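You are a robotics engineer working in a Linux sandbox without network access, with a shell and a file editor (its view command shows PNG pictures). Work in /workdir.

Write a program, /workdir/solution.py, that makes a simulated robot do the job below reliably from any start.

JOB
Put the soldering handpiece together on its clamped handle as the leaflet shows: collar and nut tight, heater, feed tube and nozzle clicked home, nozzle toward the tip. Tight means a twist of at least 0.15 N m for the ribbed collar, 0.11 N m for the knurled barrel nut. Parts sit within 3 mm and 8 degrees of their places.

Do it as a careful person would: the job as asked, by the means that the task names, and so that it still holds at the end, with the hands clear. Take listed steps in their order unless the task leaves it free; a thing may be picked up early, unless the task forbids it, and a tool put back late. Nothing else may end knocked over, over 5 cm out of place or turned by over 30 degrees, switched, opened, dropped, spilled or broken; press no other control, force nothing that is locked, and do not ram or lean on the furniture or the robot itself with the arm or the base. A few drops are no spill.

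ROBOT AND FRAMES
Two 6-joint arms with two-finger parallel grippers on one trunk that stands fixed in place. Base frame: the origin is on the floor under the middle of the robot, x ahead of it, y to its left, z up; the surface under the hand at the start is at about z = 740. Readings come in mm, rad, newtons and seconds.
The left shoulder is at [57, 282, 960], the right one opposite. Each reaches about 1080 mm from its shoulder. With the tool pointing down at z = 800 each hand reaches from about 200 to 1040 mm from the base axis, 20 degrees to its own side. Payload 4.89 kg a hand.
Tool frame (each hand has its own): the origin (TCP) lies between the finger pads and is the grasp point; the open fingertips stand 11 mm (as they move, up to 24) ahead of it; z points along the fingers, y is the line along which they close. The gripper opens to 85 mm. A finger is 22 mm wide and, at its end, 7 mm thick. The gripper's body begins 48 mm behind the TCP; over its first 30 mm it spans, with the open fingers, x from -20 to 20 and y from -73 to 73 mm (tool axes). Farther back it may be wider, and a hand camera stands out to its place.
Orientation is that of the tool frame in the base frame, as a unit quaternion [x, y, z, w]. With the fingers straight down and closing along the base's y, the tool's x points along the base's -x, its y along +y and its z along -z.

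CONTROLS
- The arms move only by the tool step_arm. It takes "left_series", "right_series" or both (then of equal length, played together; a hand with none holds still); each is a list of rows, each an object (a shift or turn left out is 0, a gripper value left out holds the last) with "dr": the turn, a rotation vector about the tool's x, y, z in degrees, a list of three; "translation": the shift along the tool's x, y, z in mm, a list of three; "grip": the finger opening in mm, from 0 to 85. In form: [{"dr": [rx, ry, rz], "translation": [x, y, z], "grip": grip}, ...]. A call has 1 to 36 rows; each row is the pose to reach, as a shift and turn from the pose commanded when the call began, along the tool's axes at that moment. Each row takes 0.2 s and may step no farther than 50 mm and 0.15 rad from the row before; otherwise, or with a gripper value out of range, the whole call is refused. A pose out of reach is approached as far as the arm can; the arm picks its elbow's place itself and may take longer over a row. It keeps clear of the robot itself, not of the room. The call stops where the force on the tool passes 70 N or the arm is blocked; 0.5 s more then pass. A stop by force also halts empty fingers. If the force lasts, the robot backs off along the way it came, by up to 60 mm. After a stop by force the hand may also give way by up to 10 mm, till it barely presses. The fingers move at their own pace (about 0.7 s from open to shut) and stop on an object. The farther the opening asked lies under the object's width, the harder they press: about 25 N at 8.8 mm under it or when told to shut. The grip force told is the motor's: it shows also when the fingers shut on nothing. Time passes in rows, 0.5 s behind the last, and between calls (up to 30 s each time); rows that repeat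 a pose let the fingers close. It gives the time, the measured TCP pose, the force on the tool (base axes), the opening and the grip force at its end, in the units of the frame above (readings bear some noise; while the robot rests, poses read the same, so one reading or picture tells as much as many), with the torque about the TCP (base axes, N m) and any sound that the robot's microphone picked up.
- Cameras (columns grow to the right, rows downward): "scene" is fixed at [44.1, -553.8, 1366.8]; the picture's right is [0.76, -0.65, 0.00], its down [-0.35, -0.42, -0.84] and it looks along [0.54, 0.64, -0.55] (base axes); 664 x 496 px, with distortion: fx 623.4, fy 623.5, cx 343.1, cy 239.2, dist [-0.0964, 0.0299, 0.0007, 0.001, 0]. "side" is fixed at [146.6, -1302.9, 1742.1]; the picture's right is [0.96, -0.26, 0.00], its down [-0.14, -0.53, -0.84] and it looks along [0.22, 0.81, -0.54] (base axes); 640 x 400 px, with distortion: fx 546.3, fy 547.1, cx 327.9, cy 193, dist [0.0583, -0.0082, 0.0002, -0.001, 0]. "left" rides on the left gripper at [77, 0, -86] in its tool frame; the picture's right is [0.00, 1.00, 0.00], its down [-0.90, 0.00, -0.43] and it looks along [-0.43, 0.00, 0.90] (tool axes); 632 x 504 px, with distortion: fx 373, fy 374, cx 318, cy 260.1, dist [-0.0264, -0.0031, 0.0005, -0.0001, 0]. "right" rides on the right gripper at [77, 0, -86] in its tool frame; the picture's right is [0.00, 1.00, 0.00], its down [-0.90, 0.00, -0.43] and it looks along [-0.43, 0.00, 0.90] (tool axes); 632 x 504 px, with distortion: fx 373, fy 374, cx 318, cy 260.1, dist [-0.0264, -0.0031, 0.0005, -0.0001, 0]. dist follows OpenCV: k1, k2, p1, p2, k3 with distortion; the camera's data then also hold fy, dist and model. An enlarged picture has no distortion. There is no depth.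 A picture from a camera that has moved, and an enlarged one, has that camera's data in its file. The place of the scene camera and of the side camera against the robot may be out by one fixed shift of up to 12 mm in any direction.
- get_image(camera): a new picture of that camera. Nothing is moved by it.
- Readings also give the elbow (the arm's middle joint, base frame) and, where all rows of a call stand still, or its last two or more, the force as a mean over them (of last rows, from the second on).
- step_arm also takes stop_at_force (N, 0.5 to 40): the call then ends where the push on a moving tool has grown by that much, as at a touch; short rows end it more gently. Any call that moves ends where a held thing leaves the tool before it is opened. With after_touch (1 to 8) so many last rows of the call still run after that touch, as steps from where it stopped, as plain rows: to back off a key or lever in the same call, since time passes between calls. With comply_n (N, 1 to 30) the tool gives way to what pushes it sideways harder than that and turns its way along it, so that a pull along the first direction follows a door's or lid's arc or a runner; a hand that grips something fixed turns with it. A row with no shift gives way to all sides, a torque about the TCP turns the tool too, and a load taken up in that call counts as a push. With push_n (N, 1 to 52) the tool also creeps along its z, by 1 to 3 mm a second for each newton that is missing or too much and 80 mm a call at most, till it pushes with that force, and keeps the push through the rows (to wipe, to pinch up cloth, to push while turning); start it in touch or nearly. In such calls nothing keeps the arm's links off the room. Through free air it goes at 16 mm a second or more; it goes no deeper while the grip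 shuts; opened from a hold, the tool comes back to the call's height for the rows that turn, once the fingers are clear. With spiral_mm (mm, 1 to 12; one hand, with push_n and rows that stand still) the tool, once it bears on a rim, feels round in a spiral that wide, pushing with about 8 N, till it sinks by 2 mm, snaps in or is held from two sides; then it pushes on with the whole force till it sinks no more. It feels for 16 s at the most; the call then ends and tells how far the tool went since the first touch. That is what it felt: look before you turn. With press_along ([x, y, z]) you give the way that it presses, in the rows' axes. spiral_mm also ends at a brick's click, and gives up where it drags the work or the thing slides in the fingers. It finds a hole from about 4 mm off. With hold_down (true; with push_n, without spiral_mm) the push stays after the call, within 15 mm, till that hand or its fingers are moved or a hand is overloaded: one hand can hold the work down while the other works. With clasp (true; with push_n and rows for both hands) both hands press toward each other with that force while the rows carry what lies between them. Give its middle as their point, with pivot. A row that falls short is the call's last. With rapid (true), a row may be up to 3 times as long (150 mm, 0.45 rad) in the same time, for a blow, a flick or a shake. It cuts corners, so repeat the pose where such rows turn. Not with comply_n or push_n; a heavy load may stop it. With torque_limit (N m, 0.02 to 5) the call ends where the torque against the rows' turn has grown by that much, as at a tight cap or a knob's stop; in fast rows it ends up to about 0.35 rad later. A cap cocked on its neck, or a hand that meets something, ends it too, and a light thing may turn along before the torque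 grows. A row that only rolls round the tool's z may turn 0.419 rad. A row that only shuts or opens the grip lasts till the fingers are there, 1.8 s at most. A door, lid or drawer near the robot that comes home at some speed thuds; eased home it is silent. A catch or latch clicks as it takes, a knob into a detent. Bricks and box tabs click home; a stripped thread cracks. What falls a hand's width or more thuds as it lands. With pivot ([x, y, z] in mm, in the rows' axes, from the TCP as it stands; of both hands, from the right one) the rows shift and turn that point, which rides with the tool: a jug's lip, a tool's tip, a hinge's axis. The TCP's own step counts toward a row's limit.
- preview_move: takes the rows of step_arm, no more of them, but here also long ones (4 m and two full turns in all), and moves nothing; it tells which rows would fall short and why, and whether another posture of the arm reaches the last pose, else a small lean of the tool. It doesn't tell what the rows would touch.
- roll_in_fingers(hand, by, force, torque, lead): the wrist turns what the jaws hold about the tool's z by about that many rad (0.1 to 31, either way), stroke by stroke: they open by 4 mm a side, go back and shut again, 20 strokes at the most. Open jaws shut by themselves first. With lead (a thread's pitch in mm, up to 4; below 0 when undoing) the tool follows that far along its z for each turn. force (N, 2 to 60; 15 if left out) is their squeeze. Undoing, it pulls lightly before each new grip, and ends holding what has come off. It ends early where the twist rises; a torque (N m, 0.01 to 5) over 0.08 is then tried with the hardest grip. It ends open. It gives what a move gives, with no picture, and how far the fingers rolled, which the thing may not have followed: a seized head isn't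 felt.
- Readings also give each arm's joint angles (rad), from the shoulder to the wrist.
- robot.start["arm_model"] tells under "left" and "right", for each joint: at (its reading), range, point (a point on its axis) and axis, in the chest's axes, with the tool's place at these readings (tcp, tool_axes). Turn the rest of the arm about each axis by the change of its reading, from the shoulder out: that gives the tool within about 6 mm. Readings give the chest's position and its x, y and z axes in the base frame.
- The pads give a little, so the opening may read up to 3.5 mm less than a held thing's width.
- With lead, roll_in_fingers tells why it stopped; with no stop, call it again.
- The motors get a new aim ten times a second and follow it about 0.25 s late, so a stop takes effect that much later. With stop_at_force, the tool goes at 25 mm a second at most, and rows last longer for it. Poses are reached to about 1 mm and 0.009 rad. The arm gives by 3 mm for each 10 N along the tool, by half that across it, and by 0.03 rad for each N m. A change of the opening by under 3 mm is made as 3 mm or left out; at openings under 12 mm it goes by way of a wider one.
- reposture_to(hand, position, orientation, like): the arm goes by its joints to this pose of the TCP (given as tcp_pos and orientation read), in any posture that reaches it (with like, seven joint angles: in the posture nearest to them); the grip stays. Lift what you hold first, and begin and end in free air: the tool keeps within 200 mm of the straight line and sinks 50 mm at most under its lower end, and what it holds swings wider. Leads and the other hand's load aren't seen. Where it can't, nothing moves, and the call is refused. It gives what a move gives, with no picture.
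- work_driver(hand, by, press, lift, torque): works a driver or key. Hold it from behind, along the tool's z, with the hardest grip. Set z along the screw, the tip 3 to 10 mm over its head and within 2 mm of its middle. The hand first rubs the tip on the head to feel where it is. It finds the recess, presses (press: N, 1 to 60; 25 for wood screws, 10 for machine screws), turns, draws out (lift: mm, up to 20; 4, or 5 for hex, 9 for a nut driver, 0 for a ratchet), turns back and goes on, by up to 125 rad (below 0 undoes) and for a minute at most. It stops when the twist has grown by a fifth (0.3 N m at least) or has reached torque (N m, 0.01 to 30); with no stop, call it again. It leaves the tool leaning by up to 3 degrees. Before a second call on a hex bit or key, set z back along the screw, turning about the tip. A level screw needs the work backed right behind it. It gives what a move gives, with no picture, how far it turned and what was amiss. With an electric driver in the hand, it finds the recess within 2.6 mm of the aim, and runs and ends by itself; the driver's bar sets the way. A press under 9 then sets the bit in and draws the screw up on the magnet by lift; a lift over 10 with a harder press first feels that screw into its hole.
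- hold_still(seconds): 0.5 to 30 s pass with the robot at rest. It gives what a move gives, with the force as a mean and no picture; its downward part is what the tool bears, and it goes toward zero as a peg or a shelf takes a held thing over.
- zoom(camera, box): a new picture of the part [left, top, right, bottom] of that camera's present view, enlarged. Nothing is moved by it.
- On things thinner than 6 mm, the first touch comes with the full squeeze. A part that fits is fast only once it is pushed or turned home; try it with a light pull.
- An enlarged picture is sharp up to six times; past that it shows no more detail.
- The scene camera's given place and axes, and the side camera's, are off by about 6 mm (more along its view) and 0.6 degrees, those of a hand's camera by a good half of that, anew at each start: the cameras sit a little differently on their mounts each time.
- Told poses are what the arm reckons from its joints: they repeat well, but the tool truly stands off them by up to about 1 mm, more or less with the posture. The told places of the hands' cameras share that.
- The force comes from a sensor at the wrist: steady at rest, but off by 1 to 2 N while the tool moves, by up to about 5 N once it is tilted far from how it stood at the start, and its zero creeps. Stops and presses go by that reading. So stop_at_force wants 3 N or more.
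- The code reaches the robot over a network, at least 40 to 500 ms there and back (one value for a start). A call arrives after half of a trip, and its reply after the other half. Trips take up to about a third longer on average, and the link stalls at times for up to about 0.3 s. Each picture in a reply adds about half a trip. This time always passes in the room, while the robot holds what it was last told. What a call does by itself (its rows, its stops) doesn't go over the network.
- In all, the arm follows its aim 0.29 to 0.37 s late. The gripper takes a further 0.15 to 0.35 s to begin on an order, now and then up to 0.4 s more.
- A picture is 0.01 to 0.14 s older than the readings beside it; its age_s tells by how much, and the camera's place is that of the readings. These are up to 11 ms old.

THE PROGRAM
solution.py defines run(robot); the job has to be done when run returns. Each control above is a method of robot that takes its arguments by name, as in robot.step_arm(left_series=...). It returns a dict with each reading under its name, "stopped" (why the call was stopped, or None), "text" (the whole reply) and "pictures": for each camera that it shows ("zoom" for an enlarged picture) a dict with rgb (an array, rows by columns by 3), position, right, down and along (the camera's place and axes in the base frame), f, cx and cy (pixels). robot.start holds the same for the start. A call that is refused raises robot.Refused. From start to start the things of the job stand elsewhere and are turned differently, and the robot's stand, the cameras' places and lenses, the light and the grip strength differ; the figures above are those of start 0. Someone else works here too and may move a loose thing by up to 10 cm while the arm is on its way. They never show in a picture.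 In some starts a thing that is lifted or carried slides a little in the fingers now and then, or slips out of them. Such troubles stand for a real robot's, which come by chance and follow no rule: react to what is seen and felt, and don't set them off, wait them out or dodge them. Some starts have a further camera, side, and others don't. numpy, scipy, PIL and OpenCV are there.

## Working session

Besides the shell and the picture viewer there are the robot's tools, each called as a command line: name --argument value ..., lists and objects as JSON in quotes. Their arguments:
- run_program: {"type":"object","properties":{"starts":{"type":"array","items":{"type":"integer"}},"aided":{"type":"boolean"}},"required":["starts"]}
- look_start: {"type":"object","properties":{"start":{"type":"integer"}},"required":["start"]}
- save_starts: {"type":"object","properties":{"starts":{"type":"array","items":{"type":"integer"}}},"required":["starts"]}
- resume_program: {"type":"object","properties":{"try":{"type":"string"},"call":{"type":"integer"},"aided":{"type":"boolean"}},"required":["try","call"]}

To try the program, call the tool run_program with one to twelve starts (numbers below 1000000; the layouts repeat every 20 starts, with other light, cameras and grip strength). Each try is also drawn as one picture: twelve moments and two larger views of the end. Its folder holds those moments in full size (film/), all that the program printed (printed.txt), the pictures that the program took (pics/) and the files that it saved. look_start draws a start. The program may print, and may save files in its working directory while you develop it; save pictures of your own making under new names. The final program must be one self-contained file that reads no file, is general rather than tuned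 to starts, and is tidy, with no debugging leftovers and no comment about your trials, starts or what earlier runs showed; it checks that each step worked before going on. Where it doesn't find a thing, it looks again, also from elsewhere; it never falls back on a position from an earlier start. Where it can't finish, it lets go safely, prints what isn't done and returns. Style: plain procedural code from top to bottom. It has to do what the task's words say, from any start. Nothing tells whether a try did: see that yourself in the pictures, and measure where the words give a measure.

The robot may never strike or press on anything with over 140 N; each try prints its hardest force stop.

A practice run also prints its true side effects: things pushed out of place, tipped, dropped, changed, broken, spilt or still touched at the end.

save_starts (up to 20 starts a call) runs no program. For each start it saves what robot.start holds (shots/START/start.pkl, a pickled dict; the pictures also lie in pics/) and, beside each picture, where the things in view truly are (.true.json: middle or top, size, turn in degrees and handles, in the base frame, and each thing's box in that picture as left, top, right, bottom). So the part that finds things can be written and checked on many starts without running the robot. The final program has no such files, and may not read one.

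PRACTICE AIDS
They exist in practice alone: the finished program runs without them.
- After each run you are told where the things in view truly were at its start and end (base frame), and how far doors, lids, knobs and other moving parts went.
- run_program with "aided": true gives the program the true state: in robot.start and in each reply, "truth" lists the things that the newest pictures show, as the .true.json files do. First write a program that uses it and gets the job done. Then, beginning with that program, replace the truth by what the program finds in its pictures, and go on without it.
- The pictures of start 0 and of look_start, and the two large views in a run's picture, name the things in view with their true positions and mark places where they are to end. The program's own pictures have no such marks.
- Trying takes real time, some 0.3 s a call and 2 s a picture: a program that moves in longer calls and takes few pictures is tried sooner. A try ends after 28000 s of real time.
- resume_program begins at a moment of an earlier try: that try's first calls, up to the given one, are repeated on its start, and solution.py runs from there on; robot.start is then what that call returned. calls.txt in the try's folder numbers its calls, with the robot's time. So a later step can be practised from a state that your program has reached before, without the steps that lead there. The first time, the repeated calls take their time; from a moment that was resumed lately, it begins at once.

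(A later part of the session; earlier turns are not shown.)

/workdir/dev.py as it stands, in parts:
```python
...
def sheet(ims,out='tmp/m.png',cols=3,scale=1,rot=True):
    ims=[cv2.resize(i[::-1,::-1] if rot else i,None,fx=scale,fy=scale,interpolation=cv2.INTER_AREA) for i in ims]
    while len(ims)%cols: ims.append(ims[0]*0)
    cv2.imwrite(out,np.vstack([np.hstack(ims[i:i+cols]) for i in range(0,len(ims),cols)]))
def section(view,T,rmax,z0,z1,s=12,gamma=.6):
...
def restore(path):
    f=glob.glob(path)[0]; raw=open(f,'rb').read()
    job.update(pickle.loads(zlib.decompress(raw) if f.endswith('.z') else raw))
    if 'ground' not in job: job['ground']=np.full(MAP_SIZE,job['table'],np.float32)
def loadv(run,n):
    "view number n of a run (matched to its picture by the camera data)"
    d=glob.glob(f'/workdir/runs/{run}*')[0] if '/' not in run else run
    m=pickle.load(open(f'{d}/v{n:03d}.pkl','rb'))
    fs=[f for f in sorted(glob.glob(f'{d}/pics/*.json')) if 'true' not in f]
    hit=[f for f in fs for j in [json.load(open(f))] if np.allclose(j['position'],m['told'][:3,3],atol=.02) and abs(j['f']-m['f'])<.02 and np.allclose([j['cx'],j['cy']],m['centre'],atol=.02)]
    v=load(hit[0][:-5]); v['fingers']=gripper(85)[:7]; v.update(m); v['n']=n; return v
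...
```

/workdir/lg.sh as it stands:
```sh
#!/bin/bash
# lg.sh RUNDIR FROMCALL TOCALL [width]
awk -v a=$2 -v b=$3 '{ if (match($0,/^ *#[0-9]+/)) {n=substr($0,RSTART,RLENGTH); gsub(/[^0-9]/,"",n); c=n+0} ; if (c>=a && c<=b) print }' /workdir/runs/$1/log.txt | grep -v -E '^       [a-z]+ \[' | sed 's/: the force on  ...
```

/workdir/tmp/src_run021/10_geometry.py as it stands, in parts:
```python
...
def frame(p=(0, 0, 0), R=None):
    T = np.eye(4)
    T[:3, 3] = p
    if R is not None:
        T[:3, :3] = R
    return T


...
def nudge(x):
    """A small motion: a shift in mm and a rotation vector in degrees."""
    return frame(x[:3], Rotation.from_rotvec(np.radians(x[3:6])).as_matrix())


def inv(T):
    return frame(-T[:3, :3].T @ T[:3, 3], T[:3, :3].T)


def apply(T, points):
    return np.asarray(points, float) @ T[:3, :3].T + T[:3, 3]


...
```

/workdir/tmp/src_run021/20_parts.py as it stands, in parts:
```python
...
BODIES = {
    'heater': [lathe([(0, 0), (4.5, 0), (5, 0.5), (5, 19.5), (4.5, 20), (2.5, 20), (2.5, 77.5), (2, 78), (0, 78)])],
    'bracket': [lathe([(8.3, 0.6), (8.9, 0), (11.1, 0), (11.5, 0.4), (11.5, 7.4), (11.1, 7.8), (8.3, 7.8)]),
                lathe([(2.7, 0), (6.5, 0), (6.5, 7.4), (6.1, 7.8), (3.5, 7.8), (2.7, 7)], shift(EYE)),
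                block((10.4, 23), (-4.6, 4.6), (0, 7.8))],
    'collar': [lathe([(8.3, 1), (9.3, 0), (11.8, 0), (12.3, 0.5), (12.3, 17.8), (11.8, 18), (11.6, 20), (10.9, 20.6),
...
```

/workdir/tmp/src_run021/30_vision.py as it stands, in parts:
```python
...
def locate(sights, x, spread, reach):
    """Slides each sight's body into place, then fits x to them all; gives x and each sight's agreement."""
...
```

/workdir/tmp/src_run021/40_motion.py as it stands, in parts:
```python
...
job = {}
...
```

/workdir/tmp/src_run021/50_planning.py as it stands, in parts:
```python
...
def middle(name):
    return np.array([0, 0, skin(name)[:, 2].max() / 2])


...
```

View /workdir/tmp/m.png

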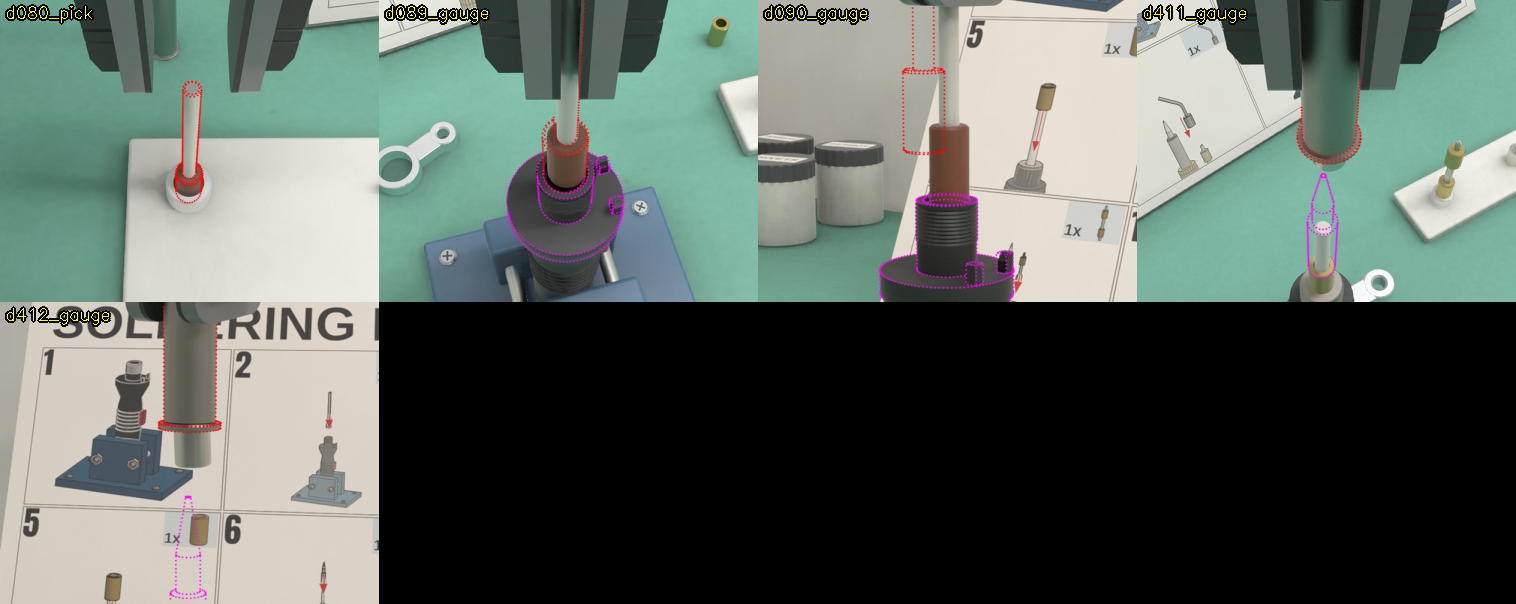

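```bash
cd /workdir && python3 - <<'EOF'
import re,glob,collections,numpy as np
S=collections.defaultdict(list); sunk=collections.defaultdict(list); slid=[]
for f in sorted(glob.glob('runs/021*/log.txt')+glob.glob('runs/018*/log.txt')):
    t=open(f).read(); s=f.split('/')[1][-2:]
    for m in re.finditer(r'gauge (\w+) (wide)? \[([^\]]*)\] slid \[([^\]]*)\] \[([^\]]*)\]',t):
        sc=np.array(m[3].split(),float); d=np.array(m[4].split(),float); r=np.array(m[5].split(),float)
        if '021' in f: S[m[1]].append(sc)
        if np.abs(d).max()>2.5 or np.abs(r).max()>4: slid.append((s,m[1],sc,d,r))
    for n in ('heater','bracket','collar','spacer','tip','barrel','nut','tube','nozzle'):
        v=re.findall(r'sunk %s (\S+)'%n,t)
        if len(v)>1: sunk[n].append((s,v))
np.set_printoptions(precision=2,suppress=True,linewidth=150)
for n,v in S.items(): v=np.array(v); print(n,len(v),'p5',np.percentile(v,5,axis=0),'med',np.median(v,0),'lowest side',np.sort(v[:,2])[:5])
for n,v in sunk.items(): print(n,v)
for x in slid: print(*x)
EOF
grep -h "confirm collar" runs/021*/log.txt; for s in 84 85 86; do grep -n -B6 "collar is no longer" runs/021_start$s/log.txt | grep -v '^[0-9]*-       ' | cut -c1-150; done
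```

```text
heater 47 p5 [0.51 0.75 0.22 0.73] med [0.86 0.79 0.74 0.79] lowest side [-0.05 -0.02  0.01  0.7   0.7 ]
bracket 53 p5 [0.65 0.57 0.29 0.64] med [0.75 0.76 0.67 0.71] lowest side [0.   0.07 0.1  0.42 0.42]
collar 35 p5 [0.34 0.64 0.54 0.71] med [0.7  0.8  0.73 0.82] lowest side [0.48 0.54 0.54 0.56 0.58]
spacer 35 p5 [0.78 0.69 0.02 0.63] med [0.83 0.82 0.68 0.79] lowest side [0.   0.01 0.02 0.23 0.29]
tip 41 p5 [0.63 0.75 0.59 0.6 ] med [0.78 0.86 0.76 0.8 ] lowest side [0.51 0.58 0.59 0.62 0.62]
barrel 62 p5 [ 0.71  0.09  0.68 -0.04] med [0.87 0.65 0.78 0.56] lowest side [0.63 0.64 0.65 0.68 0.68]
nut 55 p5 [0.68 0.04 0.2  0.54] med [0.82 0.66 0.67 0.78] lowest side [-0.03  0.    0.18  0.21  0.23]
tube 28 p5 [0.72 0.71 0.59 0.61] med [0.75 0.76 0.69 0.72] lowest side [0.59 0.59 0.59 0.61 0.65]
nozzle 36 p5 [0.67 0.72 0.33 0.64] med [0.73 0.82 0.55 0.7 ] lowest side [-0.02  0.31  0.33  0.34  0.34]
nozzle [('53', ['0.7', '0.4']), ('58', ['1.0', '1.2', '1.8', '4.1', '3.9', '1.7', '4.0']), ('68', ['0.2', '3.5']), ('72', ['2.4', '1.4', '0.5', '0.5'])]
collar [('55', ['4.4', '0.1']), ('72', ['3.7', '-0.4']), ('76', ['3.7', '0.3']), ('86', ['4.0', '0.3'])]
bracket [('59', ['4.0', '3.7', '3.6'])]
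nut [('72', ['44.1', '44.2', '44.3', '1.3'])]
barrel [('77', ['14.5', '0.7']), ('78', ['14.2', '0.1']), ('79', ['15.4', '15.1', '15.2']), ('83', ['13.8', '0.1']), ('85', ['14.3', '0.2'])]
53 nozzle [0.62 0.76 0.66 0.7 ] [-0.48 -1.06  1.39] [-0.05  0.06 -7.43]
53 nozzle [0.46 0.77 0.6  0.7 ] [ 0.01  0.01 -0.  ] [ 0.05  0.05 -6.02]
53 nozzle [0.46 0.63 0.61 0.7 ] [ 0.41 -0.07 -0.54] [ 0.12 -0.13  4.24]
53 nozzle [0.52 0.56 0.65 0.7 ] [ 0.01 -0.01 -0.05] [ 0.04 -0.08  4.06]
53 nozzle [0.51 0.72 0.58 0.73] [-0.01  0.02  0.03] [-0.05  0.03 -4.08]
58 nozzle [0.84 0.83 0.72 0.79] [-0.45 -0.77  0.99] [ -0.27  -0.08 -12.45]
58 nozzle [0.68 0.82 0.69 0.77] [ 0.06 -0.75  1.45] [-0.1  -0.18 -8.19]
58 nozzle [0.8  0.81 0.73 0.75] [-0.03  0.03 -0.1 ] [-0.12 -0.37  8.38]
58 nozzle [0.66 0.81 0.73 0.78] [-0.53 -0.76  2.53] [  0.32  -4.16 -10.58]
58 nozzle [0.72 0.83 0.65 0.79] [ 0.45 -0.69  1.02] [-0.05 -0.16 -8.31]
58 nozzle [0.7  0.83 0.65 0.79] [ 0.   -0.71  1.38] [-0.11 -0.13 -6.64]
58 nozzle [0.78 0.88 0.68 0.8 ] [-0.01  0.   -0.05] [-0.01 -0.2   6.14]
68 bracket [0.86 0.81 0.74 0.81] [-0.51 -0.47  0.64] [-0.45 -6.27  0.85]
68 barrel [0.78 0.66 0.76 0.6 ] [-0.4  -0.27 -3.37] [ 0.03 -4.14 -0.07]
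68 nozzle [0.63 0.69 0.66 0.77] [ 0.1  -0.36  0.53] [-0.14 -2.11 11.41]
68 nozzle [0.66 0.51 0.53 0.77] [-0.06  0.01  0.04] [ 0.23 -0.08 -6.4 ]
68 nozzle [0.47 0.83 0.6  0.74] [0.6  0.04 1.05] [-0.25  0.01  8.11]
68 nozzle [0.44 0.76 0.53 0.75] [-0.59 -0.02 -0.03] [ 0.18  0.04 -4.07]
68 nozzle [0.56 0.84 0.52 0.77] [-0.02 -0.86  1.02] [-0.18 -0.07 -5.93]
72 nozzle [0.49 0.85 0.7  0.7 ] [-1.   -0.28  0.84] [-0.2   0.19 -9.85]
72 nozzle [0.58 0.84 0.74 0.73] [ 0.06  0.01 -0.12] [ -0.2    0.08 -20.  ]
72 nozzle [0.57 0.84 0.62 0.7 ] [-0.51 -0.3   0.37] [ 0.    0.15 14.07]
72 nozzle [0.53 0.81 0.67 0.75] [-0.01  0.02 -0.03] [0.01 0.18 4.03]
72 nozzle [0.53 0.79 0.57 0.65] [ 0.08 -0.01 -0.05] [ 0.08  0.05 -8.  ]
72 nozzle [0.53 0.83 0.7  0.72] [ 0.03 -0.   -0.04] [0.12 0.02 9.98]
78 collar [0.61 0.82 0.9  0.71] [-0.52  0.83  2.83] [-0.08 -1.97  0.2 ]
79 heater [0.65 0.82 0.01 0.68] [6.97 0.98 5.5 ] [-0.09  0.04 -0.  ]
79 heater [ 0.53  0.81 -0.05  0.84] [ 3.64 -0.48  1.06] [-0.17  0.05 -0.  ]
79 heater [ 0.52  0.81 -0.02  0.81] [ 3.95  0.08 -0.69] [-0.16  5.95  0.02]
79 barrel [0.9  0.1  0.76 0.01] [-0.5   0.17 -3.03] [ 0.08  0.11 -0.01]
84 collar [0.67 0.8  0.68 0.84] [-0.11  0.57  0.47] [-0.04 -6.11 -0.12]
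86 collar [0.77 0.83 0.6  0.76] [-0.78 -0.43 -2.63] [-0.08  7.67  0.25]
confirm collar 0.63 [ 1.46 -0.32 -0.92]
confirm collar 0.57 [ 0.66 -0.23  0.77]
confirm collar 0.63 [ 0.95 -0.27 -0.51]
confirm collar 0.63 [ 0.41 -0.16  0.14]
confirm collar 0.59 [-0.22  0.22 -0.56]
confirm collar 0.56 [ 0.65 -0.28  0.69]
confirm collar 0.69 [-0.54 -0.4   0.2 ]
confirm collar 0.78 [-0.78  1.27 -0.1 ]
confirm collar 0.59 [0.37 1.63 0.5 ]
confirm collar 0.58 [1.44 0.05 0.66]
confirm collar 0.56 [-1.44 -0.84  0.99]
confirm collar 0.48 [-0.99 -0.36 -0.37]
confirm collar 0.49 [-1.12 -0.14 -0.12]
confirm collar 0.51 [-0.87 -0.07 -0.12]
confirm collar 0.71 [0.28 1.77 1.62]
confirm collar 0.38 [-0.42  1.01  0.39]
confirm collar 0.65 [-0.96 -0.98 -0.78]
confirm collar 0.54 [-3.25  0.1   2.07]
confirm collar 0.47 [ 0.38 -0.55 -1.41]
confirm collar 0.53 [ 0.03 -0.81  0.17]
confirm collar 0.49 [1.97 1.21 0.57]
confirm collar 0.52 [ 1.14 -0.04 -0.75]
confirm collar 0.61 [0.39 0.48 0.6 ]
126-watch right ahead 42 theirs -109 azimuth 42 [1.65 1.8  1.91 2.16 2.61] 28
127-examine bracket 0.70 [0.97 0.37 0.13] [ 0.2  -0.11  0.29  0.3   0.02 -0.01] over 0.3
128-== snap carried_bracket call 148 t 324.4 cpu 106
129-== snap done_bracket call 148 t 324.4 cpu 107
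130-way collar stage left 2.6 slant 0 0 [-11.46   0.    11.83] 39 39 over -107 spin 0
131-confirm collar 0.48 [-0.99 -0.36 -0.37]
132:Setback: the collar is no longer where it was.
--
170-found collar 0.70 [670.85 116.94 752.59] tilt 110
171-way collar stage left 2.6 slant 0 0 [-11.46   0.    11.83] 39 39 over -107 spin 0
172-confirm collar 0.49 [-1.12 -0.14 -0.12]
173:Setback: the collar is no longer where it was.
201-watch left ahead -35 theirs 71 azimuth -55 [0.7  0.81 0.99 1.35 1.67] 20
202-examine bracket 0.73 [-0.21 -0.7  -0.33] [-0.4   0.12  0.26  0.38  0.13 -0.43] over 0.3
203-== snap carried_bracket call 233 t 464.2 cpu 199
204-== snap done_bracket call 233 t 464.2 cpu 200
205-way collar stage left 5.1 slant 11 10 [-10.79   0.    14.91] 33 39 over -107 spin 0
206-confirm collar 0.38 [-0.42  1.01  0.39]
207:Setback: the collar is no longer where it was.
--
294-found collar 0.72 [457.02  50.06 753.52] tilt 110
295-way collar fit left 2.7 slant 40 70 [14.46  0.   23.98] 39 36 over 0 spin 0
296-confirm collar 0.47 [ 0.38 -0.55 -1.41]
297:Setback: the collar is no longer where it was.
137-watch right ahead 42 theirs -106 azimuth 42 [1.55 1.73 1.77 2.13 2.43] 28
138-examine bracket 0.72 [-0.07  0.01  0.02] [ 0.19 -0.1   0.25  0.34 -0.09 -0.01] over 0.2
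139-== snap carried_bracket call 148 t 299.4 cpu 124
140-== snap done_bracket call 148 t 299.4 cpu 125
141-way collar fit left 2.6 slant 39 70 [14.46  0.   23.98] 39 36 over 0 spin 0
142-confirm collar 0.49 [1.97 1.21 0.57]
143:Setback: the collar is no longer where it was.
```

```bash
cd /workdir && python3 - <<'EOF'
import cv2,numpy as np,glob
fs=['runs/021_start84/d151_pick.jpg','runs/021_start85/d236_pick.jpg','runs/021_start85/d398_pick.jpg','runs/021_start86/d152_pick.jpg']+sorted(glob.glob('runs/021_start78/d25[3-6]_gauge.jpg'))
print(fs)
ims=[cv2.imread(f)[::-1,::-1] for f in fs]
while len(ims)%3: ims.append(ims[0]*0)
cv2.imwrite('tmp/m.png',np.vstack([np.hstack(ims[i:i+3]) for i in range(0,len(ims),3)]))
EOF
./lg.sh 021_start78 240 300 190 | grep -v '^ *#' | head -30
```

```text
['runs/021_start84/d151_pick.jpg', 'runs/021_start85/d236_pick.jpg', 'runs/021_start85/d398_pick.jpg', 'runs/021_start86/d152_pick.jpg', 'runs/021_start78/d255_gauge.jpg', 'runs/021_start78/d256_gauge.jpg']
watch right ahead 40 theirs -15 azimuth 60 [0.59 0.61 1.1  1.45 1.5 ] 18
gauge collar wide [0.27 0.83 0.73 0.71] slid [-1.54  0.35  2.34] [ 0.09 -0.2  -0.25] [0.56 0.74 1.35] [ 0.85 -1.33 -0.54]
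Setback: the collar and its place are not seen clearly.
watch right ahead 40 theirs -15 azimuth 70 [0.59 0.61 1.1  1.45 1.5 ] 18
gauge collar wide [0.21 0.7  0.66 0.82] slid [-1.88 -0.45  2.03] [-0.02  0.13  0.04] [0.38 0.8  1.63] [ 1.09 -1.34 -0.83]
Setback: the collar and its place are not seen clearly.
watch right ahead 40 theirs -15 azimuth 40 [0.59 0.61 1.1  1.45 1.5 ] 18
gauge collar wide [0.37 0.75 0.81 0.67] slid [-1.54  0.66  1.92] [-0.01 -0.09  0.03] [0.31 0.82 1.32] [ 1.73 -1.41 -0.72]
Setback: the collar and its place are not seen clearly.
== snap setback_collar call 291 t 581.6 cpu 189
way collar fit left 2.8 slant 40 70 [14.46  0.   23.98] 39 36 over 0 spin 0
confirm collar 0.59 [-0.22  0.22 -0.56]
watch right ahead 40 theirs -15 azimuth 50 [0.2  0.43 0.99 1.02 1.37] 18
gauge collar wide [0.61 0.82 0.9  0.71] slid [-0.52  0.83  2.83] [-0.08 -1.97  0.2 ] [ 1.02  0.66 -0.31] [ 1.09 -0.65  0.92]
align collar off [ 2.48 -0.06 14.01] tilts [ 0.31 -1.74 -0.  ]
gauge collar  [0.61 0.77 0.78 0.75] slid [-0.01 -0.03  0.01] [-0.09  0.02  0.22] [ 0.99  0.54 -0.21] [ 1.03 -0.64  0.85]
align collar off [-0.36  0.04 -0.12] tilts [ 0.31 -0.1  -0.  ]
```

View /workdir/tmp/m.png

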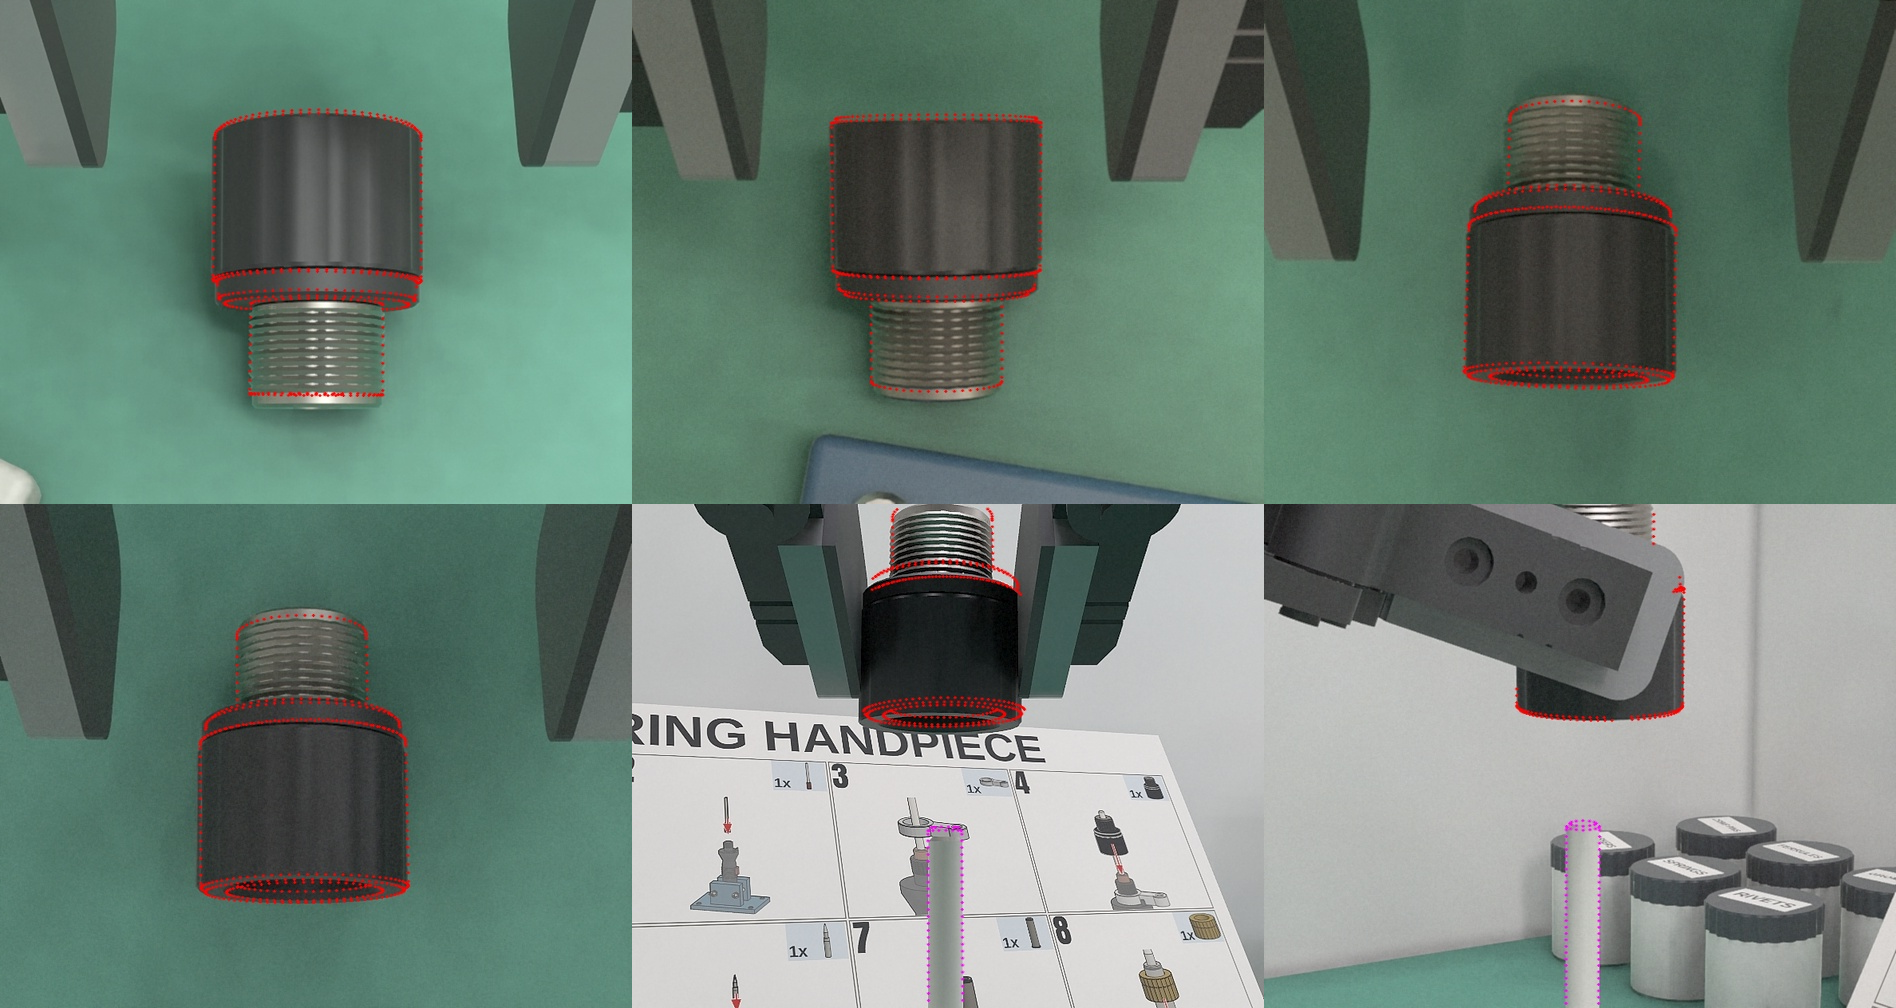

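```bash
cd /workdir && cat > tmp/c1.py <<'EOF'
exec(open('/workdir/dev.py').read())
import re
data=[]
for d in sorted(glob.glob('runs/021_start*')):
    t=open(d+'/log.txt').read()
    restore(d+'/s*_done_bracket*'); at=job['things']['collar']
    n0=int(glob.glob(d+'/s*_done_bracket*')[0].split('/')[-1][1:4])
    n=min(int(f[-12:-9]) for f in glob.glob(d+'/d*_pick.jpg') if int(f[-12:-9])>n0)
    v=loadv(d,n); centre=frame(apply(at,middle('collar')))
    sight=(v,BODIES['collar'],lambda x:inv(v['eye'])@centre@nudge(x)@inv(centre)@at,())
    x,(s,)=locate([sight],np.zeros(6),(3,3,2,3,3,3),6); T=sight[2](x)
    data.append((v,T)); print(d,n,round(s,2),x)
pickle.dump(data,open('tmp/collar_views.pkl','wb'))
ims=[section(v,T,16,-3,36,s=14) for v,T in data]
sheet(ims[:8],cols=4,rot=False)
EOF
./py tmp/c1.py
```

```text
runs/021_start76 149 0.63 [ 1.7  -0.62 -0.77  0.61  0.38 -0.36]
runs/021_start77 147 0.56 [ 0.5   0.02  1.15  0.67 -0.    0.15]
runs/021_start78 228 0.77 [ 0.57 -0.01  1.46  0.65  0.7  -0.06]
runs/021_start79 287 0.62 [ 0.44 -0.26 -1.42  0.27 -0.52  0.12]
runs/021_start80 137 0.77 [-0.65 -0.15  1.08  0.62  0.61 -0.12]
runs/021_start81 141 0.74 [-0.45 -2.56  1.8  -2.08  0.28  0.21]
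runs/021_start82 145 0.57 [ 1.43  0.37  1.28  0.55 -0.22  0.04]
runs/021_start83 143 0.58 [-1.08 -0.78  1.08 -0.47 -1.05  0.15]
runs/021_start84 151 0.6 [-0.64 -0.03 -0.67  0.29 -0.68 -0.13]
runs/021_start85 236 0.4 [ 0.04  1.04 -0.73 -0.4  -1.23  0.39]
runs/021_start86 152 0.54 [ 2.06  1.57 -1.21 -0.33  0.38  0.02]
runs/021_start87 168 0.61 [ 0.69  0.57  1.37 -0.15 -0.44  0.4 ]
```

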